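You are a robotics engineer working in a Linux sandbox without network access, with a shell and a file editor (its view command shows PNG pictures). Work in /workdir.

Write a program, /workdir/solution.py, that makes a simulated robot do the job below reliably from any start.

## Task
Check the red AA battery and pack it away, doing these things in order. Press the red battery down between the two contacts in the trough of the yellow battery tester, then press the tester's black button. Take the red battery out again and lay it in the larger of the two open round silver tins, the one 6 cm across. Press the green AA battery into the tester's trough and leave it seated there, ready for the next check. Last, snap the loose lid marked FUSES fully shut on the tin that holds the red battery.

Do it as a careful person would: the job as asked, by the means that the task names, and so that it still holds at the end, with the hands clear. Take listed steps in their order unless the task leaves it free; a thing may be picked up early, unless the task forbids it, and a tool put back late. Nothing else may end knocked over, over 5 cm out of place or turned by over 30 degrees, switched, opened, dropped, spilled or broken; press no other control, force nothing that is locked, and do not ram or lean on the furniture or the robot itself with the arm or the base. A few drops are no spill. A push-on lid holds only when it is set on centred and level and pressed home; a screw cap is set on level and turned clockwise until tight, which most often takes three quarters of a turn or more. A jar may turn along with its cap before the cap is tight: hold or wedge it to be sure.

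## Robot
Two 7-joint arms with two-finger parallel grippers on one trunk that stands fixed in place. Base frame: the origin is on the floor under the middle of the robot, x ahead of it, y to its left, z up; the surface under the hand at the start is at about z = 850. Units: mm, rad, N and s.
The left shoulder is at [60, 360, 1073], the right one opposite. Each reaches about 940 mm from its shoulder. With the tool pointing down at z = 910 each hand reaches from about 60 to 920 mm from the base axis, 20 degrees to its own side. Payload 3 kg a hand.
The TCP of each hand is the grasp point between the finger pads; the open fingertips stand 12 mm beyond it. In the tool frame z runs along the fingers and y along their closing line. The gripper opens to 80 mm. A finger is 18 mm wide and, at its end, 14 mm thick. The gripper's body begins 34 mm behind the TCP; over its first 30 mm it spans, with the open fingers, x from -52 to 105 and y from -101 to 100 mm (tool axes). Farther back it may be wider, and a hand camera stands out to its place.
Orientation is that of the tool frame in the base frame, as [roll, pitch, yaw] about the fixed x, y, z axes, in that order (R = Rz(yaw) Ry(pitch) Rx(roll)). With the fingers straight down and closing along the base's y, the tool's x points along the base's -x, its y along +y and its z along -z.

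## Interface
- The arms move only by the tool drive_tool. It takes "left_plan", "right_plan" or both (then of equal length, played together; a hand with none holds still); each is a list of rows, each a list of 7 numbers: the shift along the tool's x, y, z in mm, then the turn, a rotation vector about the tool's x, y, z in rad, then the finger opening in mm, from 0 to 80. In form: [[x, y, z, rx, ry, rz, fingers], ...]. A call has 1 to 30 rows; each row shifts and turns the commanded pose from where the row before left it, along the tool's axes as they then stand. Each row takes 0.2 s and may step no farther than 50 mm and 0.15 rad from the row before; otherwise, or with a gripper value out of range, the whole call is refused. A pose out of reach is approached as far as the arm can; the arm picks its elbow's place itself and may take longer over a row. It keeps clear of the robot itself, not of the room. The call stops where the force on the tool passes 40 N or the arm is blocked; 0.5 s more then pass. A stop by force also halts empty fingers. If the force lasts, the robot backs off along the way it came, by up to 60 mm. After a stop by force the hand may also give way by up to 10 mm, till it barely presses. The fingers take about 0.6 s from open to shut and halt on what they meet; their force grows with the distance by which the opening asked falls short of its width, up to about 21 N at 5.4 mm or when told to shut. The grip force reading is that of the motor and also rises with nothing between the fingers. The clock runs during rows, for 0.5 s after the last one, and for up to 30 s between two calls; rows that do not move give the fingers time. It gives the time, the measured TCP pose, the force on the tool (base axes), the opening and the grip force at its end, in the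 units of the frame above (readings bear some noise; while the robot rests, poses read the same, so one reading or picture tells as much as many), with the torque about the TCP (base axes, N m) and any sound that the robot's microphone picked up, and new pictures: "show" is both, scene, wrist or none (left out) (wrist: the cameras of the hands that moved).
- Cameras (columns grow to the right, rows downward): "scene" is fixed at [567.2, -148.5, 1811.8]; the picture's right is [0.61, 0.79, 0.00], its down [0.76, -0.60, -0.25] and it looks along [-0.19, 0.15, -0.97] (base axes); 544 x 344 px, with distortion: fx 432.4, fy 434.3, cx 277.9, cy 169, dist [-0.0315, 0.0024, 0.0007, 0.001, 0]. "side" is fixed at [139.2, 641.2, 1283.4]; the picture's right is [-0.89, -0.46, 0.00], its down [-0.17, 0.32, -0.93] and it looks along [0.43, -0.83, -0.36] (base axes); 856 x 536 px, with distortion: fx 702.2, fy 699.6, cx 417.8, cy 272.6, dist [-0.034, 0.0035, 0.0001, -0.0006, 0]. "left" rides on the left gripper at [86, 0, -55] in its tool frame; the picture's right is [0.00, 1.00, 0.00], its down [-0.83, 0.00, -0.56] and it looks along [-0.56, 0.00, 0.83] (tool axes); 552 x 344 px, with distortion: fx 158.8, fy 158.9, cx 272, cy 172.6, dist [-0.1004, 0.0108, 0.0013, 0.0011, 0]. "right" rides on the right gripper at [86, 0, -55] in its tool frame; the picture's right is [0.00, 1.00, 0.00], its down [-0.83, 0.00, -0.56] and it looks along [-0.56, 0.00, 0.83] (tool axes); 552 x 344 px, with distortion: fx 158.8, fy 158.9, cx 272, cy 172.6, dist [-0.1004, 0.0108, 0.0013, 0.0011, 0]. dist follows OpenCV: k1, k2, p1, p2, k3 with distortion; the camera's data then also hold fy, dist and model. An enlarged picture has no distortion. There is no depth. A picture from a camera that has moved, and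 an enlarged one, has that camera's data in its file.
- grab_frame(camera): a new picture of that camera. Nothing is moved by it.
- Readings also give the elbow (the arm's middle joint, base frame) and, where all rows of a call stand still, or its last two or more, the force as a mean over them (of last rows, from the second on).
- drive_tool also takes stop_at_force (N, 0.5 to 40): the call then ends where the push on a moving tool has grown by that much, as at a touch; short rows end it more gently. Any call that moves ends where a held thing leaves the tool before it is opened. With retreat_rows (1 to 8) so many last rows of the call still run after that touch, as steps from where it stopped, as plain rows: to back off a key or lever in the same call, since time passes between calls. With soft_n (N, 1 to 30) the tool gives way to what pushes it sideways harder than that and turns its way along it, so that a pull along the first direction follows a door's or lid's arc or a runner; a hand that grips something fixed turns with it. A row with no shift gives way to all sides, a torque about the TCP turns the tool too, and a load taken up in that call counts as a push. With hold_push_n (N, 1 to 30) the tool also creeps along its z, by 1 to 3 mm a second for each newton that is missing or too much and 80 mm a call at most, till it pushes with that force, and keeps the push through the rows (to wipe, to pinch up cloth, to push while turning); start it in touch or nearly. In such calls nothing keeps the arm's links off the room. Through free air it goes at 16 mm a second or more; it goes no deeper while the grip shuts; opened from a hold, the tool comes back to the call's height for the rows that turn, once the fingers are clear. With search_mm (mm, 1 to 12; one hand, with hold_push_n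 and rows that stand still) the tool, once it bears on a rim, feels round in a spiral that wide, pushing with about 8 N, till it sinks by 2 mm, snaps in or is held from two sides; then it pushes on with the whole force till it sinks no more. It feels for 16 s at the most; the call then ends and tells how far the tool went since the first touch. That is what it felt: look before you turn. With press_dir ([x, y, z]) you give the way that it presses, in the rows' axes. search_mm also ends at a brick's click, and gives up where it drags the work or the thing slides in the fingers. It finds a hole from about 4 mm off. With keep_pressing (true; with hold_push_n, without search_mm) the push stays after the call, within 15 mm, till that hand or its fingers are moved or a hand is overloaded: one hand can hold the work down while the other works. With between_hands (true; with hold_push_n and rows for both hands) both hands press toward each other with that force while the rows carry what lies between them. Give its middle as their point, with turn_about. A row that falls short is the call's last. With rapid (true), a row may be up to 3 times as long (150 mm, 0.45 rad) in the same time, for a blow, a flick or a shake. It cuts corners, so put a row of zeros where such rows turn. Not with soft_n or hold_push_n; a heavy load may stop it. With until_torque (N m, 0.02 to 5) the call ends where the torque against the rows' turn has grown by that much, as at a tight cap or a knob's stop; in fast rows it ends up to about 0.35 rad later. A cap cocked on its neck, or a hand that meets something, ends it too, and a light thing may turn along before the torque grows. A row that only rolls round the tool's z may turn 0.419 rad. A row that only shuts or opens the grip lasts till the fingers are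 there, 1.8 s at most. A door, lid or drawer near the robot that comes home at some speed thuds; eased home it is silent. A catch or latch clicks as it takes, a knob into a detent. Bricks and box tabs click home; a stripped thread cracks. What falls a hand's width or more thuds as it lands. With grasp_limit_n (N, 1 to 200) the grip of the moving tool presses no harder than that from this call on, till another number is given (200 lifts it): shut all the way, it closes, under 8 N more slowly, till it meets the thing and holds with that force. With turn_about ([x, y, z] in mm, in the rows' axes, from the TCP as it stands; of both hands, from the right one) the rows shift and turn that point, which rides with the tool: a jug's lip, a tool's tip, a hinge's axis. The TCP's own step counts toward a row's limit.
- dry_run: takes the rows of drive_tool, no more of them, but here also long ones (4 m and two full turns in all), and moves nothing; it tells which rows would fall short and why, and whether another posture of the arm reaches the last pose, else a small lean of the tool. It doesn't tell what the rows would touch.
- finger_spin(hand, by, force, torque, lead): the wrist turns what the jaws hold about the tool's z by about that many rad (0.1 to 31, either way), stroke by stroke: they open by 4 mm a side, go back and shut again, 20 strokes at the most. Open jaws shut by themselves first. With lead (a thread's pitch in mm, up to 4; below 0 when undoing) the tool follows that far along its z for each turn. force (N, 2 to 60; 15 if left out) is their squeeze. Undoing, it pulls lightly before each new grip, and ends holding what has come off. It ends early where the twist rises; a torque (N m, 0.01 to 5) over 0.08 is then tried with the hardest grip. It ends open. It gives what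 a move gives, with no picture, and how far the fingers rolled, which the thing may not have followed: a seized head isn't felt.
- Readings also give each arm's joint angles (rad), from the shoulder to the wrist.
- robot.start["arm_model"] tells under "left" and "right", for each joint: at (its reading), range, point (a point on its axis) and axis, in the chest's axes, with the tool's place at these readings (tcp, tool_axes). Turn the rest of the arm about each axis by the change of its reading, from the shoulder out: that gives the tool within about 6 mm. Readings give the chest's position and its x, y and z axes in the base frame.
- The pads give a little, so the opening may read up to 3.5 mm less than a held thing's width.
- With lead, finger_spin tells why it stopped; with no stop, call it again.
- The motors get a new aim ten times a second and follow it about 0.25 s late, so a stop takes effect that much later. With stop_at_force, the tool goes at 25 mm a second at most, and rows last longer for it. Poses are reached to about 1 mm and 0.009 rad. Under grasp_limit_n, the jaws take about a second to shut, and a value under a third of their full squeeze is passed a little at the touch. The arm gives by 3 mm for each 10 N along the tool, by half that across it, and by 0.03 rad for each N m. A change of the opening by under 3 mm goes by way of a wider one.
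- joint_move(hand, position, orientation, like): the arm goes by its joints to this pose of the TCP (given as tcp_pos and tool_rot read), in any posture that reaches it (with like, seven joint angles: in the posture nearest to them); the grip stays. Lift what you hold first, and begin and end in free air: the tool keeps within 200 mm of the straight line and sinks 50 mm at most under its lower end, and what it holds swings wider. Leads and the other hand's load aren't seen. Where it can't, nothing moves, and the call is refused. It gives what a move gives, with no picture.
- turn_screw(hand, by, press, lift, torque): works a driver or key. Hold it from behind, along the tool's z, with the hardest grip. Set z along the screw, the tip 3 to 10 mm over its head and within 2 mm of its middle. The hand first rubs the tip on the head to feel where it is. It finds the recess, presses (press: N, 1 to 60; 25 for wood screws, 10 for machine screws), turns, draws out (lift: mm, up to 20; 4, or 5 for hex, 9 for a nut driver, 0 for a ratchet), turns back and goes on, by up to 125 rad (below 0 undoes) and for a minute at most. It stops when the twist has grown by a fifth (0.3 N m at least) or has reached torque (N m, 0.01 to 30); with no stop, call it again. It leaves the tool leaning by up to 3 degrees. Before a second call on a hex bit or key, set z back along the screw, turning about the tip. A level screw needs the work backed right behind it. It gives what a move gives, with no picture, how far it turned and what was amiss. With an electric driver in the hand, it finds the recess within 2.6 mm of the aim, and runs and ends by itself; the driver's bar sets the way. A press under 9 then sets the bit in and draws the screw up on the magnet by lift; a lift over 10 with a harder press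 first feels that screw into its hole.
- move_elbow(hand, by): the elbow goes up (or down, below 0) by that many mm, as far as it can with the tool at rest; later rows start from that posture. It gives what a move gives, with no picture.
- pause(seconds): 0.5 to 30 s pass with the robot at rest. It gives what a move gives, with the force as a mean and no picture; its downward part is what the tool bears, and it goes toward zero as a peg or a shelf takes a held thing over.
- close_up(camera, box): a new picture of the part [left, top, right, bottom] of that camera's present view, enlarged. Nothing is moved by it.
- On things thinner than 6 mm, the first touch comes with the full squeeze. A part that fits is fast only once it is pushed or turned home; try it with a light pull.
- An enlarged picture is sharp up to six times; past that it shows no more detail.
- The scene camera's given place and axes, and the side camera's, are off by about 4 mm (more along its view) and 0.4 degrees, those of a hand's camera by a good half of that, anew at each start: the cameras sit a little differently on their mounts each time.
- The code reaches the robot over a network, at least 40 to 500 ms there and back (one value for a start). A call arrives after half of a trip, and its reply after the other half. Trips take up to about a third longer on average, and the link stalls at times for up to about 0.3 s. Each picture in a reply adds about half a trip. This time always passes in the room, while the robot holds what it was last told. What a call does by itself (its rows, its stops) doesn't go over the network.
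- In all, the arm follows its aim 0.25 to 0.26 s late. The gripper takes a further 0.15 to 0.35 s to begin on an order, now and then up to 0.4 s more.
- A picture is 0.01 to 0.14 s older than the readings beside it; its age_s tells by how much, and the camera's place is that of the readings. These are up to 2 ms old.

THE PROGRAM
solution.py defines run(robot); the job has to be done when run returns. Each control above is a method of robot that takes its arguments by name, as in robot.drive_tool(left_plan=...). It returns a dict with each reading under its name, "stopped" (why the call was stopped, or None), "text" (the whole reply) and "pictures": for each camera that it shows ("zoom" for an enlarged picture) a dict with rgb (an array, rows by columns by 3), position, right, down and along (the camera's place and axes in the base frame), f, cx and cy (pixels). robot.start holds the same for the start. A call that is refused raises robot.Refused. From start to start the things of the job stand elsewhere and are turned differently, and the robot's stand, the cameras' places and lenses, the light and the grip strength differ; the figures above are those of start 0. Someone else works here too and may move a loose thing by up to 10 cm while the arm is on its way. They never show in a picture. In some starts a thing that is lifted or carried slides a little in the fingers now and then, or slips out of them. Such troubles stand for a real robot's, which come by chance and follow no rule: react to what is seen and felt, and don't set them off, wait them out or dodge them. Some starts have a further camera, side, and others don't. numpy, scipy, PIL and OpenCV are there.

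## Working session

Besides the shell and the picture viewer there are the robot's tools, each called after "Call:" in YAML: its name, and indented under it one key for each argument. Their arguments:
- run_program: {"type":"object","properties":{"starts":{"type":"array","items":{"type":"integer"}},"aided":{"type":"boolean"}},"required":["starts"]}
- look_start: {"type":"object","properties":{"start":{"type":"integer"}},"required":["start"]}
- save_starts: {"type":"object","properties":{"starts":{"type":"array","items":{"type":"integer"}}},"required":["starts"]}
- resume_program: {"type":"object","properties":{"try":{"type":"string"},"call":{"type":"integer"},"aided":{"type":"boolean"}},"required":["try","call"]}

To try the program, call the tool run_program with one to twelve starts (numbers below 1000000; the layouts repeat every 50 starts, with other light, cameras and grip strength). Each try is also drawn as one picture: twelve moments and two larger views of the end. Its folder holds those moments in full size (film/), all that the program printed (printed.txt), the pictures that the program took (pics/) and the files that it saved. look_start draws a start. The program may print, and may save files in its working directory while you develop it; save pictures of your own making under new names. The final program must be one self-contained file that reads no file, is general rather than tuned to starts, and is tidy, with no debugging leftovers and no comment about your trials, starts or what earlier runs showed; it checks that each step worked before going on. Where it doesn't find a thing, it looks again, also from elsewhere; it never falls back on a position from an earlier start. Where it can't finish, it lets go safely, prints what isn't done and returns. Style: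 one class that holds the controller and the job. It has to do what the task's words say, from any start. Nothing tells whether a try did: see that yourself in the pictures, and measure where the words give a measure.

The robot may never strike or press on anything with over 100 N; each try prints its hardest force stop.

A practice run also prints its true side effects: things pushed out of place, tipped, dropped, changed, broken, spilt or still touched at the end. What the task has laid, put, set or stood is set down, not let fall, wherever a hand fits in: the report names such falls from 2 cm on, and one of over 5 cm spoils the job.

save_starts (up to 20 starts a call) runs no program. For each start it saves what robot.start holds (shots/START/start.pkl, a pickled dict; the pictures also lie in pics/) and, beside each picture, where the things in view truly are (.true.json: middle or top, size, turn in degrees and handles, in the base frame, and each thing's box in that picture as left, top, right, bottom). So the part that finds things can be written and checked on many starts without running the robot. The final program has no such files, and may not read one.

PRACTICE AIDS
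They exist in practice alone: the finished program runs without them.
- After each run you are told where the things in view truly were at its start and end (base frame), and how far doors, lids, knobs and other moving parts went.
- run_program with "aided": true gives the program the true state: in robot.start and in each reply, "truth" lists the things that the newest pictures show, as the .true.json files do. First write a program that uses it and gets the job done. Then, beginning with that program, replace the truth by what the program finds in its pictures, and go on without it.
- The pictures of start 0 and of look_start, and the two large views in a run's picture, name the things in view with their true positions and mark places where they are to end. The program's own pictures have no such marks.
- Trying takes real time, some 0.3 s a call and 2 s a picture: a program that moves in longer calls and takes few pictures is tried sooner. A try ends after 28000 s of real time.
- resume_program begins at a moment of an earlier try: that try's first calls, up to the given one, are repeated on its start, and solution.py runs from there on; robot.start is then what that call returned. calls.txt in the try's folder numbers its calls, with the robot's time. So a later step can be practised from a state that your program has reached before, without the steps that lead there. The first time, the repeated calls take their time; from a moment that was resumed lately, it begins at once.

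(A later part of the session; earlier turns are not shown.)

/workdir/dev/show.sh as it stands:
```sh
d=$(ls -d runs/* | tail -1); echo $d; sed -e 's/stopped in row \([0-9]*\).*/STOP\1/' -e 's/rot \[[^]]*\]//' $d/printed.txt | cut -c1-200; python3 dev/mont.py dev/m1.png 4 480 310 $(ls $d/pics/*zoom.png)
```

```bash
cd /workdir && ls && ls dev runs && cat dev/tour.py
```

```text
dev
pics
runs
shots
solution.py
start0
dev:
base.py
calsim.py
cam.py
m1.png
m2.png
mont.py
show.sh
summ.py
summ2.py
tour.py

runs:
003_start0
004_start0
005_start0
006_start0
007_start0
008_start0
009_start0
010_start0
011_start0
012_start0
013_start1
013_start2
import pickle
import cv2
import numpy as np
from scipy.spatial.transform import Rotation as Rot
np.set_printoptions(precision=1,suppress=True,linewidth=200)
UP=np.array([0,0,1.]); SIDE={'left':1,'right':-1}; NO=np.zeros(3)
def orient(yaw,lean=NO): return Rot.from_rotvec(lean)*Rot.from_euler('xyz',[np.pi,0,np.pi+yaw])
def wrap(a,period=2*np.pi): return (a+period/2)%period-period/2
def project(c,P):
    P=np.asarray(P,float)-c['position']
    z=P@c['along']; x=P@c['right']/z; y=P@c['down']/z
    if 'dist' in c:
        k1,k2,p1,p2,k3=c['dist']; r2=x*x+y*y; s=1+k1*r2+k2*r2**2+k3*r2**3
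        x,y=x*s+2*p1*x*y+p2*(r2+2*x*x), y*s+p1*(r2+2*y*y)+2*p2*x*y
    return np.stack([c['cx']+c['f']*x,c['cy']+c.get('fy',c['f'])*y],-1)
MOUNT=np.array([[0,1,0],[-.8275,0,-.5615],[-.5615,0,.8275]])
class Job:
    def __init__(s,robot):
        s.robot=robot; s.r=robot.start; s.w={h:80 for h in SIDE}; s.cmd={}; s.data=[]; s.f=open('log.txt','w'); s.truth={}; s.note(s.r)
        s.red0=None
        for h in SIDE: s.sync(h)
    def note(s,r):
        for t in r.get('truth') or []:
            n=t['name']
            if n=='aa battery':
                if 'red' not in s.truth: n='red'
                elif 'green' not in s.truth: n='green'
                elif 'blue' not in s.truth and r is s.robot.start: n='blue'
                else:
                    if t['tilt']==13 and t['yaw']==-82 and t['foot_top_z'][0]==848: continue
                    n=s.which(t,r)
            s.truth[n]=t
        for l in r['text'].split('\n'):
            if 'heard' in l: print('   ',l,file=s.f)
    def which(s,t,r):
        L=[u for u in r['truth'] if u['name']=='aa battery' and not(u['tilt']==13 and u['yaw']==-82)]
        if len(L)==2: return 'red' if t is L[0] else 'green'
        still=[n for n in('red','green') if np.linalg.norm(np.subtract(s.truth[n]['centre'],t['centre']))<4]
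        return still[0] if still else s.active
    def T(s,n): t=s.truth[n]; return np.array(t.get('centre',t.get('top')),float)
    def log(s,h,tag):
        r=s.r; print(tag,r['time'],s.pose(h)[0],'F',r[h+'_force'],'w',r[h+'_width'],r[h+'_grasp_force'],(r['stopped'] or '')[:110],file=s.f); s.f.flush()
    def pose(s,h): return np.array(s.r[h+'_tcp_pos'],float),Rot.from_euler('xyz',s.r[h+'_tool_rot'])
    def mid(s,h,p): return np.arctan2(p[1]-360*SIDE[h],p[0]-60)-.79*SIDE[h]
    def near(s,h,p,yaw,period=np.pi): m=s.mid(h,p); return m+wrap(yaw-m,period)
    def sync(s,h):
        p,R=s.pose(h); z=R.apply(UP); a=np.cross(-UP,z); n=np.linalg.norm(a); lean=a*(np.arcsin(n)/n if n>1e-9 else 1)
        x=(Rot.from_rotvec(-lean)*R).apply([1,0,0]); s.cmd[h]=(p,s.near(h,p,np.arctan2(-x[1],-x[0]),2*np.pi),lean)
    def move(s,h,way,w=None,step=45,hold=0,**k):
        w=s.w[h] if w is None else w; s.w[h]=w; rows=[]; a=s.cmd[h]
        for b in way:
            turn=abs(b[1]-a[1])+np.linalg.norm(b[2]-a[2]); n=int(max(1,np.ceil(np.linalg.norm(b[0]-a[0])/step),np.ceil(turn/.145)))
            Rs=[orient(a[1]+(b[1]-a[1])*t,a[2]+(b[2]-a[2])*t) for t in np.linspace(0,1,n+1)]
            rows+=[[*R0.inv().apply((b[0]-a[0])/n),*(R0.inv()*R1).as_rotvec(),w] for R0,R1 in zip(Rs,Rs[1:])]; a=b
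        rows=np.array(rows+[[0]*6+[w]]*hold,float).tolist(); s.cmd[h]=a
        for i in range(0,len(rows),30):
            s.r=s.robot.drive_tool(**{h+'_plan':rows[i:i+30]},**k); s.note(s.r)
            if s.r['stopped']: break
        err=np.linalg.norm(s.pose(h)[0]-a[0])
        if s.r['stopped'] or err>3 or 'hold_push_n' in k:
            if not k: s.log(h,'!! short %.1f'%err+' '+s.r['text'].split('\n')[-1][:150])
            s.sync(h)
        return not s.r['stopped']
    def travel(s,h,p,yaw,lean=NO,w=None,z=925,step=45,**k):
        a=s.cmd[h]; way=[]
        if a[0][2]<z-1: way.append((np.array([*a[0][:2],z]),a[1],a[2]))
        way.append((np.array([p[0],p[1],max(p[2],z)]),yaw,lean))
        if p[2]<z: way.append((np.array(p),yaw,lean))
        return s.move(h,way,w,step,hold=1,**k)
    def shift(s,h,d,w=None,step=20,**k):
        a=s.cmd[h]; return s.move(h,[(a[0]+d,a[1],a[2])],w,step,**k)
    def grip(s,h,w): s.shift(h,NO,w); s.log(h,'grip %s'%w)
    def rec(s,tag,h,pic,r):
        d={k:v for k,v in pic.items() if k!='rgb'}; d['png']=cv2.imencode('.png',pic['rgb'])[1]
        s.data.append(dict(tag=tag,hand=h,pic=d,tcp=s.r[h+'_tcp_pos'],rot=s.r[h+'_tool_rot'],width=s.r[h+'_width'],truth=dict(s.truth)))
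    def frame(s,h,tag):
        r=s.robot.grab_frame(camera=h); s.note(r); s.rec(tag,h,r['pictures'][h],r)
    def zoom(s,h,P,half,tag):
        p,R=s.pose(h); c=dict(s.robot.start['pictures'][h]); c['position']=p+R.apply([86,0,-55]); c['right'],c['down'],c['along']=R.apply(MOUNT)
        a=np.linspace(0,2*np.pi,16); uv=project(c,P+half*np.stack([np.cos(a),np.sin(a),0*a],-1))
        box=[int(v) for v in (*np.maximum(uv.min(0),0),*np.minimum(uv.max(0),[551,343]))]
        r=s.robot.close_up(camera=h,box=box); s.note(r); s.rec(tag,h,r['pictures']['zoom'],r)
    def inhand(s,h,n,tag):
        p,R=s.pose(h); s.zoom(h,p+R.apply([0,0,10]),40,tag); t=s.truth[n]
        print('  inhand',tag,R.inv().apply(s.T(n)-p),t['yaw'],t['tilt'],t['foot_top_z'],'w',s.r[h+'_width'],file=s.f)
        return R.inv().apply(s.T(n)-p)
    def calib(s,h):
        g=SIDE[h]; D=s.T('cell tester trough')+[55,10,12]
        for y,b,t in[(0,-15,(10,40,65)),(-45,0,(-30,30,160)),(-140,12,(-60,15,80)),(-90,-16,(-50,0,60))]:
            s.travel(h,D+[t[0],t[1]*g,t[2]],np.radians(y*g),np.radians([0,b,0]),80); s.zoom(h,D-[15,0,0],70,'calib')
    def park(s,h): s.travel(h,np.array([430,400*SIDE[h],1090.]),0,z=960)
    def pick(s,h,n):
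        s.active=n
        for i in range(3):
            c=s.T(n); y=s.near(h,c,np.radians(s.truth[n]['yaw']))
            s.travel(h,np.array([c[0]+20,c[1],950]),s.cmd[h][1] if 0 else 0,w=80); s.zoom(h,c,70,n+' far')
            c=s.T(n); y=s.near(h,c,np.radians(s.truth[n]['yaw']))
            s.travel(h,np.array([c[0],c[1],905]),y,w=40); s.zoom(h,c,45,n+' hover')
            if np.linalg.norm(c-s.T(n))>3: print('moved',n,c,s.T(n),file=s.f); continue
            s.move(h,[(c+[0,0,8.4],y,NO)],34,step=12); s.grip(h,0); s.inhand(h,n,n+' gripped')
            s.shift(h,UP*40,hold=1); s.inhand(h,n,n+' lifted')
            return
    def insert(s,h,n):
        lean=np.radians([0,-16.4,0]); y=-SIDE[h]*np.pi/2; R=orient(y,lean)
        for i in range(3):
            C=s.T('cell tester trough')+[-.5,0,7.25]
            s.travel(h,C-R.apply(UP)*9.2+UP*30,y,lean,z=905,step=25); s.zoom(h,C+[35,0,0],70,'tester hover'); o=s.inhand(h,n,n+' over trough')
            if np.linalg.norm(o)>25: print('LOST',n,file=s.f); s.frame(h,'lost'); s.pick(h,n); continue
            if np.linalg.norm(s.T('cell tester trough')+[-.5,0,7.25]-C)>3: print('moved tester',file=s.f); continue
            break
        s.move(h,[(C-R.apply([o[0],0,9.2])+UP*14,y,lean)],step=10,hold=1); s.inhand(h,n,n+' low')
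        s.shift(h,-UP*16,step=2,stop_at_force=2.5); s.log(h,'insert'); s.shift(h,UP*.8); s.grip(h,19); s.shift(h,-R.apply(UP)*30,step=10)
        s.travel(h,C+UP*45,y,w=0,z=900); s.zoom(h,C+[25,0,0],65,n+' in trough'); print(' ',s.T(n),s.T('cell tester trough'),file=s.f)
        s.shift(h,-UP*21); s.shift(h,-UP*9,step=2,stop_at_force=5); s.log(h,'press'); s.shift(h,UP*20)
    def button(s,h):
        y=-SIDE[h]*np.pi/2; b=s.T('cell tester test button')+[0,0,3]
        s.travel(h,b+UP*16,y,z=905); s.shift(h,-UP*14,step=2,stop_at_force=6); s.log(h,'button'); s.zoom(h,b+[0,40,-5],45,'needle'); print(' ',s.truth['cell tester test button']['now'],file=s.f)
        s.shift(h,UP*25)
    def extract(s,h):
        s.active='red'; lean=np.radians([0,-16.4,0]); y=-SIDE[h]*np.pi/2; R=orient(y,lean); z=R.apply(UP)
        C=s.T('cell tester trough')+[-.5,0,7.25]
        s.travel(h,C-z*50,y,lean,w=23); s.zoom(h,C+[25,0,0],65,'red in trough lean')
        C=s.T('cell tester trough')+[-.5,0,7.25]; C[1]=s.T('red')[1]
        s.move(h,[(C-z*18,y,lean)],step=10,hold=1); s.shift(h,z*10,step=1.5,stop_at_force=2); s.log(h,'reach'); print('  depth %.1f'%((s.pose(h)[0]+z*12.2-C)@z),file=s.f)
        s.grip(h,0); s.shift(h,UP*26,step=6,hold=1); s.inhand(h,'red','red out')
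    def lay(s,h):
        y=-SIDE[h]*.5
        for i in range(3):
            t=s.T('fuse tin'); e=np.array([np.cos(y),np.sin(y),0])
            s.travel(h,t+e*35+UP*48,y,z=910,step=25); s.zoom(h,t+UP*12,55,'tin with battery far'); o=s.inhand(h,'red','red near tin')
            if np.linalg.norm(o)>25: print('LOST red',file=s.f); s.frame(h,'lost'); s.pick(h,'red'); continue
            if np.linalg.norm(s.T('fuse tin')-t)>3: print('moved tin',t,s.T('fuse tin'),file=s.f); continue
            break
        R=orient(y); s.move(h,[(t-R.apply([o[0],0,0])+UP*38,y,NO)],step=15,hold=1); s.zoom(h,t+UP*12,45,'tin with battery near'); s.inhand(h,'red','red over tin')
        s.shift(h,-UP*36,step=3,stop_at_force=2.5); s.log(h,'lay'); s.grip(h,20); s.shift(h,UP*30,step=10); s.travel(h,t+e*40+UP*70,y,w=80); s.zoom(h,t+UP*12,50,'red in tin'); print(' ',s.T('red'),s.T('fuse tin'),file=s.f)
    def lid(s,h):
        y=0
        for k in range(3):
            for i in range(3):
                c=s.T('fuse tin lid'); s.travel(h,np.array([c[0],c[1],915]),y,w=80); s.zoom(h,c+UP*5,55,'lid hover')
                if np.linalg.norm(s.T('fuse tin lid')-c)<3: break
                print('moved lid',c,s.T('fuse tin lid'),file=s.f)
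            s.move(h,[(np.array([c[0],c[1],864.5]),y,NO)],step=12); s.grip(h,0); s.inhand(h,'fuse tin lid','lid gripped')
            s.shift(h,UP*42,step=12,hold=1); s.inhand(h,'fuse tin lid','lid lifted')
            e=np.array([-1.,0,0])
            for i in range(3):
                t=s.T('fuse tin'); s.travel(h,t-e*40+UP*45,y,z=906,step=25); s.zoom(h,t+UP*12,55,'tin with lid far'); o=s.inhand(h,'fuse tin lid','lid near tin')
                if np.linalg.norm(s.T('fuse tin')-t)<3: break
                print('moved tin',t,s.T('fuse tin'),file=s.f)
            if np.linalg.norm(o)<25: break
            print('LOST lid',file=s.f); s.frame(h,'lost')
        t=t+UP*12; ax=np.cross(UP,e); R=orient(y)
        def pose(off,phi,depth):
            return t+e*(30.5+off)-UP*depth+Rot.from_rotvec(ax*phi).apply(-e*30.5+UP*5.5-R.apply(o)),y,ax*phi
        phi=np.radians(10)
        s.move(h,[pose(6,phi,-10)],step=15,hold=1); s.zoom(h,t,50,'tin with lid near'); s.inhand(h,'fuse tin lid','lid over tin')
        s.move(h,[pose(6,phi,3.2),pose(-3,phi,3.2)]+[pose(-3-4*u,phi*(1-u),3.2+u) for u in np.linspace(0,1,8)[1:]],step=2,stop_at_force=4); s.log(h,'hook')
        s.shift(h,-UP*10,step=2,stop_at_force=4); s.log(h,'seat'); p=s.cmd[h][0]; s.grip(h,80); s.travel(h,p+UP*45,y,z=900); s.zoom(h,p-UP*5,50,'lid on')
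        t=s.T('fuse tin lid'); s.travel(h,np.array([t[0],t[1],894]),y,w=0,z=894); s.shift(h,-UP*10,step=2,stop_at_force=3); s.log(h,'top')
        s.shift(h,NO,hold=14,hold_push_n=22); s.log(h,'pressed'); s.shift(h,UP*25); s.sync(h); s.travel(h,t+UP*60,y,w=80); s.zoom(h,t,50,'closed')
        print(' ',s.T('fuse tin lid'),s.truth['fuse tin lid']['foot_top_z'],s.T('fuse tin'),file=s.f)
    def run(s):
        s.active='red'
        s.park('right'); s.frame('right','park'); s.calib('left'); s.frame('left','wide'); s.pick('left','red'); s.insert('left','red'); s.button('left'); s.park('left'); s.frame('left','park')
        s.calib('right'); s.frame('right','wide')
        for n,z in(('fuse tin',12),('fuse tin lid',5)):
            c=s.T(n); s.travel('right',np.array([min(c[0]+40,800),c[1],950]),0); s.zoom('right',c+UP*z,70,n+' far')
        s.extract('right'); s.lay('right'); s.pick('right','green'); s.insert('right','green'); s.lid('right'); s.park('right')
def run(robot):
    j=Job(robot)
    try: j.run()
    finally: pickle.dump(j.data,open('data.pkl','wb')); j.f.close()
```

```bash
cd /workdir && cat dev/cam.py dev/mont.py dev/summ.py dev/calsim.py; ls runs/013_start1 runs/013_start1/film; ls shots/3 shots/3/pics
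```

```text
import json,cv2,numpy as np
def load(f):
    d=json.load(open(f.replace('.png','.json')))
    d={k:(np.array(v,float) if isinstance(v,list) else v) for k,v in d.items()}
    d['rgb']=cv2.imread(f)[:,:,::-1].copy()
    return d
def project(c,P):
    P=np.asarray(P,float)-c['position']
    z=P@c['along']; x=P@c['right']/z; y=P@c['down']/z
    if 'dist' in c:
        k1,k2,p1,p2,k3=c['dist']; r2=x*x+y*y; s=1+k1*r2+k2*r2**2+k3*r2**3
        x,y=x*s+2*p1*x*y+p2*(r2+2*x*x), y*s+p1*(r2+2*y*y)+2*p2*x*y
    return np.stack([c['cx']+c['f']*x,c['cy']+c.get('fy',c['f'])*y],-1)
def ortho(c,cen,z,half,res):
    n=int(2*half/res); a=(np.arange(n)-(n-1)/2)*res
    X,Y=np.meshgrid(cen[0]+a,cen[1]+a,indexing='ij')
    uv=project(c,np.stack([X,Y,np.full_like(X,z)],-1)).astype(np.float32)
    return cv2.remap(c['rgb'],uv[...,0],uv[...,1],cv2.INTER_CUBIC)
def grid(im,half,res,step=10):
    im=im.copy(); n=im.shape[0]
    for k in np.arange(-half//step*step,half+1,step):
        i=int(round((n-1)/2+k/res))
        if 0<=i<n:
            im[i,::4]=(0,255,255); im[::4,i]=(0,255,255)
            cv2.putText(im,str(int(k)),(2,i-2),0,0.4,(255,255,255),1); cv2.putText(im,str(int(k)),(i+2,12),0,0.4,(255,255,255),1)
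    return im
import sys,cv2,numpy as np
def mont(files,out,cols=3,w=544,h=344):
    ims=[]
    for f in files:
        im=cv2.imread(f)
        if im is None: im=np.zeros((h,w,3),np.uint8)
        sc=min(w/im.shape[1],h/im.shape[0]); r=cv2.resize(im,None,fx=sc,fy=sc,interpolation=cv2.INTER_AREA if sc<1 else cv2.INTER_CUBIC)
        im=np.zeros((h,w,3),np.uint8); im[:r.shape[0],:r.shape[1]]=r[:h,:w]
        cv2.putText(im,f[-32:],(3,12),0,0.4,(0,255,255),1)
        ims.append(im)
    while len(ims)%cols: ims.append(np.zeros_like(ims[0]))
    cv2.imwrite(out,np.vstack([np.hstack(ims[i:i+cols]) for i in range(0,len(ims),cols)]))
if __name__=='__main__':
    mont(sys.argv[5:],sys.argv[1],int(sys.argv[2]),int(sys.argv[3]),int(sys.argv[4]))
import json,glob,pickle,sys
import numpy as np
def things(s):
    d={}
    for f in sorted(glob.glob(f'shots/{s}/pics/*.true.json')):
        for t in json.load(open(f))['things']:
            k=(t['name'],tuple(t.get('centre',t.get('top'))))
            d.setdefault(k,t)
    return list(d.values())
if __name__=='__main__':
  for s in range(30):
    st=pickle.load(open(f'shots/{s}/start.pkl','rb'))
    print('---',s,list(st['pictures']),st['left_tcp_pos'],st['right_tcp_pos'],st['left_tool_rot'],st['chest position'], st['pictures']['scene']['position'])
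    for t in sorted(things(s),key=lambda t:t['name']):
        if 'contact' in t['name'] or 'tare' in t['name']: continue
        print('   ',t['name'],t.get('centre',t.get('top')),t.get('size'),t.get('yaw'),t.get('tilt'))
import numpy as np
from scipy.spatial.transform import Rotation as Rot
np.set_printoptions(precision=2,suppress=True)
def down(yaw): return Rot.from_euler('xyz',[np.pi,0,np.pi+yaw])
M=np.array([[0,1,0],[-.8275,0,-.5615],[-.5615,0,.8275]]).T
def cam(tcp,R): return tcp+R.apply([86,0,-55]), R.as_matrix()@M
cor=np.array([[-20,-27,0],[-20,27,0],[20,27,0],[20,-27,0.]])
def meas(views,x,noise):
    out=[]
    for i,(tcp,R) in enumerate(views):
        p,C=cam(tcp+noise[i,:3],Rot.from_rotvec(noise[i,3:])*R)
        p=p+C@x[:3]; C=C@Rot.from_rotvec(x[3:6]).as_matrix()
        P=Rot.from_rotvec([0,0,x[9]]).apply(cor)+x[6:9]
        q=(P-p)@C; out.append(q[:,:2]/q[:,2:]*500)
    return np.concatenate(out).ravel()
def evalv(V):
    views=[(np.array(t,float),Rot.from_rotvec(np.radians([a,b,0]))*down(np.radians(y))) for y,a,b,t in V]
    n=len(views); z=np.zeros((n,6)); f0=meas(views,np.zeros(10),z)
    for (t,R),m in zip(views,f0.reshape(n,4,2)):
        u=m/500; r2=(u**2).sum(1,keepdims=True); px=u*(1-.1*r2+.0108*r2**2)*158.8+[272,172]
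        body=np.array([[x,y,-34] for x in(-52,105) for y in(-101,100)])
        print(px.min(0),px.max(0),'lowest body',(t+R.apply(body))[:,2].min().round(),'wrist',(t+R.apply([0,0,-207]))[:2].round())
    J=np.array([(meas(views,np.eye(10)[i]*1e-5,z)-f0)/1e-5 for i in range(10)]).T
    N=np.array([(meas(views,np.zeros(10),np.eye(6*n)[i].reshape(n,6)*1e-5)-f0)/1e-5 for i in range(6*n)]).T
    S=N@np.diag(np.tile([.07**2]*3+[.0002**2]*3,n))@N.T+.15**2*np.eye(len(f0))
    pr=np.diag(1/np.array([2,2,3,.005,.005,.005,100,100,5,1])**2)
    Cv=np.linalg.inv(J.T@np.linalg.inv(S)@J+pr); s=np.sqrt(np.diag(Cv)); s[[3,4,5,9]]*=57.3; print('sd',s)
evalv([(0,0,0,(-10,40,55)),(-90,0,-18,(-50,-10,60)),(-140,0,0,(-40,10,80)),(-45,0,0,(-30,30,160))])
evalv([(0,0,-15,(10,40,65)),(-90,0,-16,(-50,-20,60)),(-140,0,12,(-50,0,80)),(-45,0,0,(-30,30,160))])
evalv([(20,0,-15,(0,40,75)),(-60,-10,-16,(-20,-10,130)),(-140,0,12,(-60,0,70))])
runs/013_start1:
calls.txt
data.pkl
film
film.png
log.txt
pics
printed.txt
solution.py

runs/013_start1/film:
00_0s.png
01_12s.png
02_25s.png
03_37s.png
04_50s.png
05_63s.png
06_80s.png
07_92s.png
08_105s.png
09_118s.png
10_136s.png
11_144s.png
shots/3:
pics
start.pkl

shots/3/pics:
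000_left.json
000_left.png
000_left.true.json
000_right.json
000_right.png
000_right.true.json
000_scene.json
000_scene.png
000_scene.true.json
000_side.json
000_side.png
000_side.true.json
```

```bash
cd /workdir && cat runs/013_start1/log.txt; cat > dev/dmont.py <<'E'
import sys,pickle,cv2,numpy as np
def load(run):
    D=pickle.load(open(f'{run}/data.pkl','rb'))
    for d in D: d['pic']['rgb']=cv2.imdecode(d['pic']['png'],1)
    return D
def sheet(ims,out,cols,w=552,h=347):
    o=[]
    for t,im in ims:
        sc=min(w/im.shape[1],h/im.shape[0]); r=cv2.resize(np.ascontiguousarray(im[:,:,::-1]),None,fx=sc,fy=sc,interpolation=cv2.INTER_AREA if sc<1 else cv2.INTER_CUBIC)
        b=np.zeros((h,w,3),np.uint8); b[:r.shape[0],:r.shape[1]]=r[:h,:w]; cv2.putText(b,t,(3,14),0,.5,(0,255,255),1); o.append(b)
    while len(o)%cols: o.append(np.zeros_like(o[0]))
    cv2.imwrite(out,np.vstack([np.hstack(o[i:i+cols]) for i in range(0,len(o),cols)]))
if __name__=='__main__':
    D=load(sys.argv[1]); a,b=int(sys.argv[2]),int(sys.argv[3])
    sheet([(f"{i} {d['tag']}",d['pic']['rgb']) for i,d in list(enumerate(D))[a:b]],'dev/m1.png',4,480,302)
E
python3 dev/dmont.py runs/013_start1 0 16
```

```text
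!! short 4.9 chest axes: [[1.0, -0.0001, 0.0], [0.0001, 1.0, 0.0], [0.0, 0.0, 1.0]] 3.2 [679.1 123.5 937.7] F [0.0, 0.8, 0.4] w 80.2 0.2 
!! short 4.3 chest axes: [[1.0, 0.0, 0.0], [0.0, 1.0, 0.0], [0.0, 0.0, 1.0]] 5.9 [ 632.7  107.4 1033.1] F [0.3, -0.6, 0.4] w 80.2 0.1 
!! short 3.6 chest axes: [[1.0, 0.0, 0.0], [0.0, 1.0, 0.0], [0.0, 0.0, 1.0]] 12.4 [615.6  79.  937.4] F [-0.3, 0.1, 0.4] w 80.2 0.1 
grip 0 21.4 [621.9 229.5 863.4] F [0.2, -0.4, -0.2] w 13.2 35.6 
  inhand red gripped [0.3 0.4 6.4] 133.0 1 [850.0, 865.0] w 13.2
  inhand red lifted [ 0.9 -0.   6.1] 133.0 1 [890.0, 905.0] w 13.2
!! short 4.2 chest axes: [[1.0, -0.0001, 0.0], [0.0001, 1.0, 0.0], [0.0, 0.0, 1.0]] 25.4 [606.9  71.3 904.2] F [0.2, -0.2, 0.4] w 13.2 35.9 
  inhand red over trough [0.7 0.3 6.5] 90.0 17 [889.0, 907.0] w 13.2
  inhand red low [0.4 0.4 5.8] 90.0 17 [878.0, 896.0] w 13.2
insert 29.4 [609.6  67.8 881.6] F [0.2, 0.0, 0.0] w 13.2 35.8 stopped in row 8 (left hand): the force on the tool changed by as much as was asked; the commanded pose now li
grip 19 31.4 [609.7  68.2 882.6] F [0.0, 0.1, -0.6] w 19.2 0.1 
  [614.  68. 869.] [612.  70. 862.]
press 37.1 [610.3  69.8 888.3] F [0.1, -0.3, 0.7] w 0.0 26.2 stopped in row 5 (left hand): the force on the tool changed by as much as was asked; the commanded pose now li
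    heard: click, click
button 41.5 [666.2  39.  888.5] F [-1.2, -0.6, 1.8] w 0.0 26.7 stopped in row 7 (left hand): the force on the tool changed by as much as was asked; the commanded pose now li
  3.4
!! short 3.1 chest axes: [[1.0, 0.0002, -0.0001], [-0.0002, 1.0, 0.0001], [0.0001, -0.0001, 1.0]] 46.1 [ 428.3  398.7 1092.2] F [0.3, -0.6, -0.4] w 0.0 26.4 
!! short 3.9 chest axes: [[1.0, -0.0001, 0.0], [0.0001, 1.0, -0.0001], [0.0, 0.0001, 1.0]] 62.6 [ 625.1 -328.2  948.8] F [-0.1, -0.2, 0.3] w 80.3 0.1 
!! short 4.8 chest axes: [[1.0, 0.0, 0.0], [0.0, 1.0, 0.0], [0.0, 0.0, 1.0]] 68.0 [598.5  73.2 914.9] F [-0.4, 0.2, 0.1] w 22.8 0.0 
reach 71.5 [609.4  71.  881.1] F [-0.6, 0.8, 0.3] w 22.8 0.1 stopped in row 6 (right hand): the force on the tool changed by as much as was asked; the commanded pose now l
  depth -0.0
grip 0 72.5 [609.3  71.  881.1] F [-1.3, -0.5, 0.0] w 13.1 36.5 
  inhand red out [-0.   0.1 12.5] 90.0 12 [887.0, 904.0] w 13.1
  inhand red near tin [-0.8  0.6 13.1] 29.0 28 [888.0, 907.0] w 13.1
  inhand red over tin [ 0.  -0.  12.3] 29.0 28 [879.0, 899.0] w 13.1
lay 83.6 [ 587.2 -325.2  873.7] F [-0.7, -0.2, 0.1] w 13.1 35.8 stopped in row 11 (right hand): the force on the tool changed by as much as was asked; the commanded pose now 
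grip 20 84.9 [ 587.2 -325.2  873.7] F [-0.5, 0.1, -0.8] w 20.1 0.0 
  [ 586. -324.  861.] [ 587. -325.  862.]
!! short 3.2 chest axes: [[1.0, 0.0001, -0.0001], [-0.0001, 1.0, -0.0001], [0.0001, 0.0001, 1.0]] 89.8 [593.  -11.  950.6] F [-0.2, -0.8, -0.4] w 79.8 0.2 
!! short 4.0 chest axes: [[1.0, 0.0, 0.0], [0.0, 1.0, 0.0], [0.0, 0.0, 1.0]] 91.8 [576.  -17.4 904.2] F [0.5, 0.7, 0.4] w 39.9 0.0 
grip 0 94.7 [574.5 -13.8 867.3] F [-0.7, 0.2, -0.1] w 12.9 36.0 
  inhand green gripped [ 0.5  0.1 10.3] -151.0 1 [850.0, 865.0] w 12.9
!! short 3.0 chest axes: [[1.0, 0.0, 0.0], [0.0, 1.0, 0.0], [0.0, 0.0, 1.0]] 96.0 [576.4 -14.9 907. ] F [0.3, 0.8, 0.0] w 12.9 36.1 
  inhand green lifted [ 0.3  0.1 10. ] -151.0 1 [890.0, 905.0] w 12.9
!! short 3.1 chest axes: [[1.0, 0.0, 0.0], [0.0, 1.0, 0.0], [0.0, 0.0, 1.0]] 99.1 [607.3  70.3 907. ] F [0.3, -1.0, -0.2] w 12.9 35.9 
  inhand green over trough [ 0.3  0.6 11.3] -90.0 16 [887.0, 906.0] w 12.9
  inhand green low [ 0.4 -0.5 10.8] -90.0 16 [872.0, 891.0] w 12.9
insert 103.1 [608.7  69.3 880.7] F [-0.2, 0.0, -0.1] w 12.9 36.2 stopped in row 8 (right hand): the force on the tool changed by as much as was asked; the commanded pose now l
grip 19 105.1 [609.6  69.3 881.5] F [0.3, 0.0, 0.6] w 18.8 0.1 
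  [613.  69. 869.] [613.  69. 862.]
press 110.5 [613.8  67.6 888.5] F [-0.1, 0.2, 0.6] w 0.1 28.2 stopped in row 4 (right hand): the force on the tool changed by as much as was asked; the commanded pose now l
grip 0 118.4 [ 589.1 -208.9  863.9] F [-0.4, 0.0, 0.2] w 62.4 35.7 
  inhand lid gripped [-0.9 -0.1  7.9] -90.0 0 [850.0, 861.0] w 62.4
  inhand lid lifted [-0.7  0.1  8.2] -90.0 0 [891.0, 903.0] w 62.3
  inhand lid near tin [-1.1 -0.5  8.2] -90.0 0 [895.0, 907.0] w 62.3
  inhand lid over tin [-0.3  0.   8.6] -90.0 10 [883.0, 906.0] w 62.3
hook 128.9 [ 592.3 -323.4  884.5] F [0.4, -0.4, -0.3] w 62.3 35.5 
seat 130.4 [ 592.7 -323.3  879.2] F [0.4, 0.4, 0.0] w 62.3 36.0 stopped in row 5 (right hand): the force on the tool changed by as much as was asked; the commanded pose now l
grip 80 131.7 [ 592.8 -323.3  879.1] F [0.0, 0.0, -0.6] w 80.1 0.0 
top 136.2 [ 593.1 -323.1  888.5] F [-0.2, 0.3, 0.9] w 0.1 27.0 stopped in row 5 (right hand): the force on the tool changed by as much as was asked; the commanded pose now l
    heard: snap
pressed 139.8 [ 595.4 -322.9  886.9] F [-0.9, 0.9, 21.6] w 0.1 26.6 
!! short 9.7 chest axes: [[1.0, 0.0, 0.0], [0.0, 1.0, 0.0001], [0.0, -0.0001, 1.0]] 140.8 [ 592.3 -323.5  902.7] F [0.0, -0.8, -0.4] w 0.1 26.2 
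  [ 596. -323.  870.] [864.0, 875.0] [ 596. -323.  862.]
!! short 4.3 chest axes: [[1.0, -0.0002, 0.0], [0.0002, 1.0, 0.0], [0.0, 0.0, 1.0]] 144.4 [ 434.  -399.  1088.8] F [-0.1, -0.6, -0.4] w 80.0 0.1 
```

View /workdir/dev/m1.png

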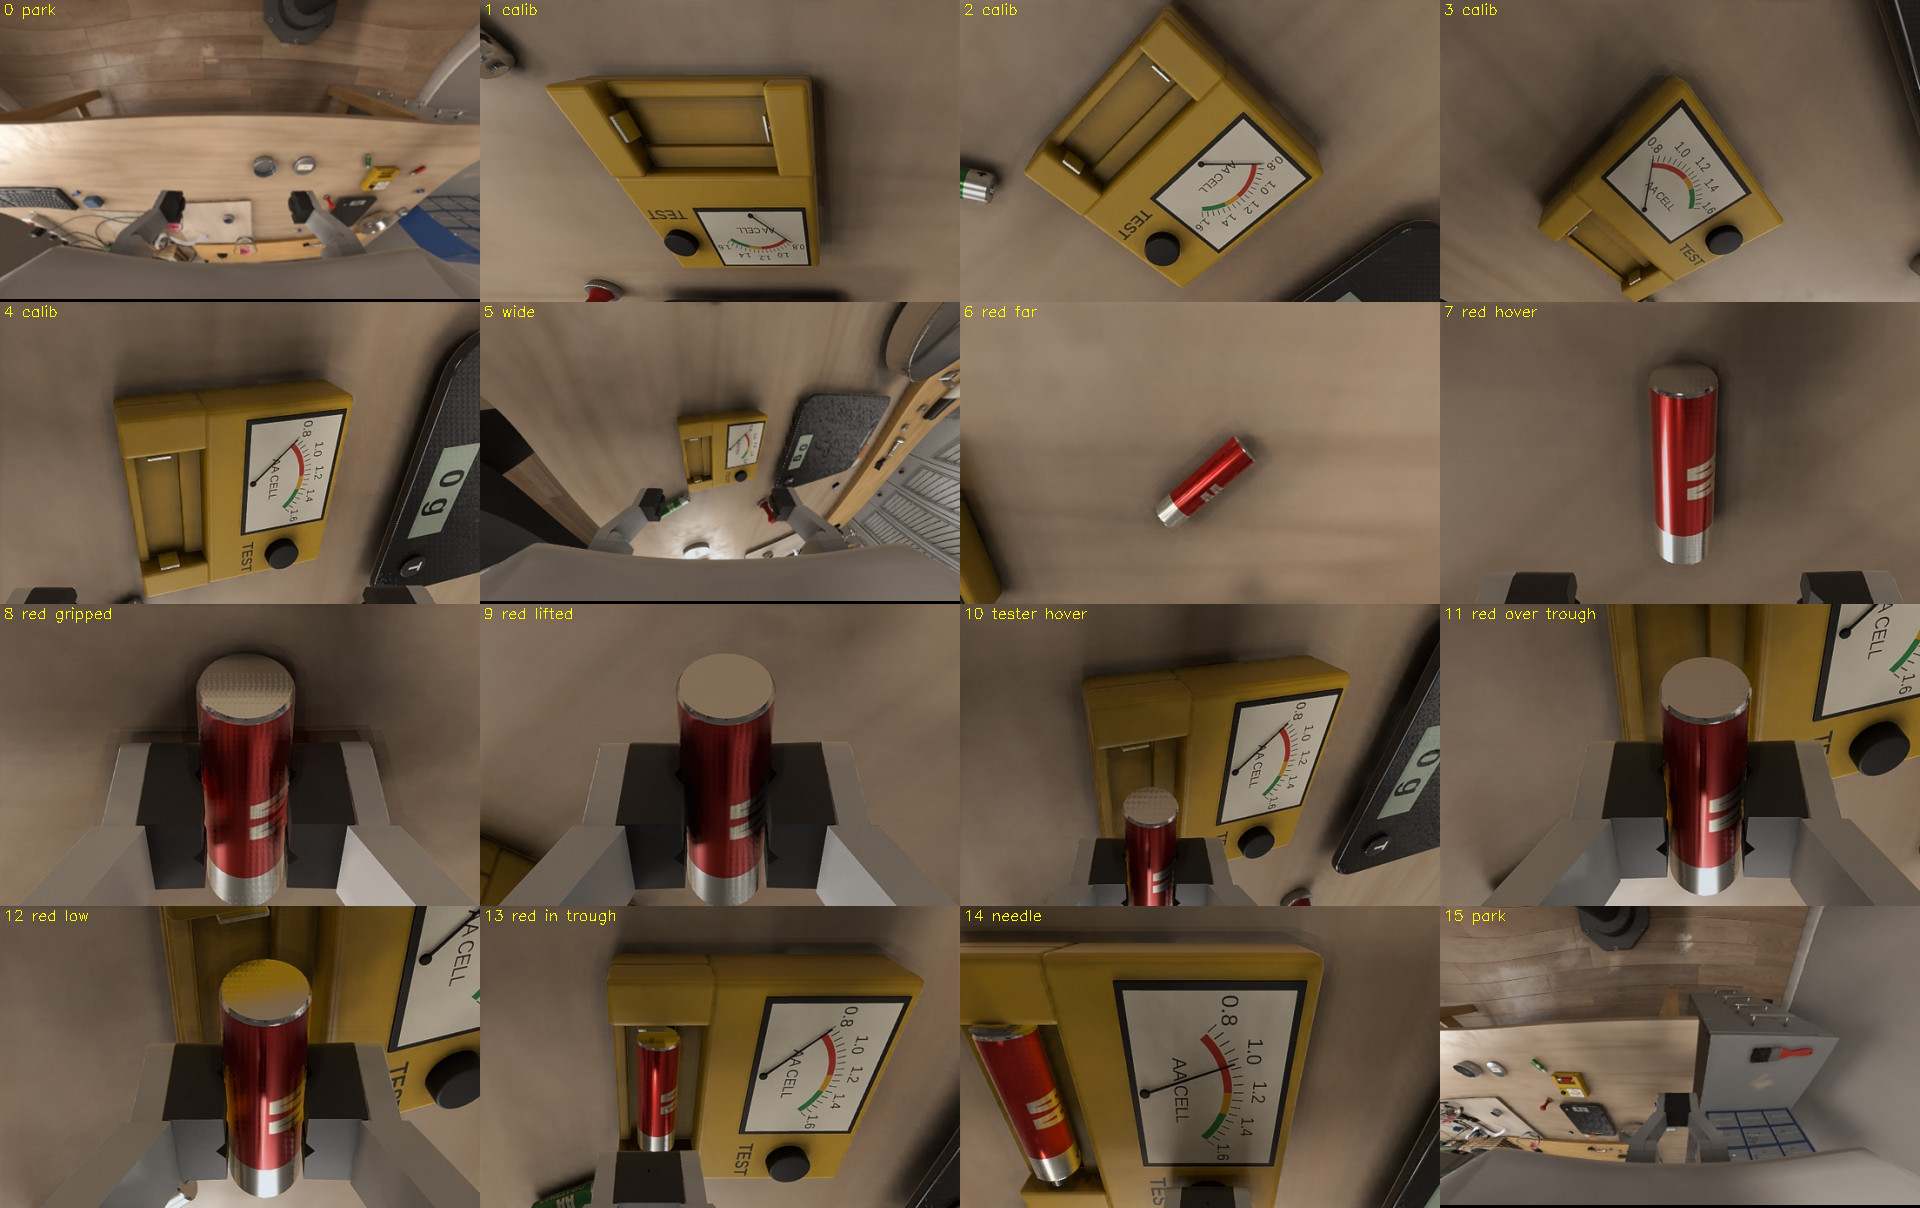

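```bash
cd /workdir && python3 dev/dmont.py runs/013_start1 20 48
```

```text
(no output)
```

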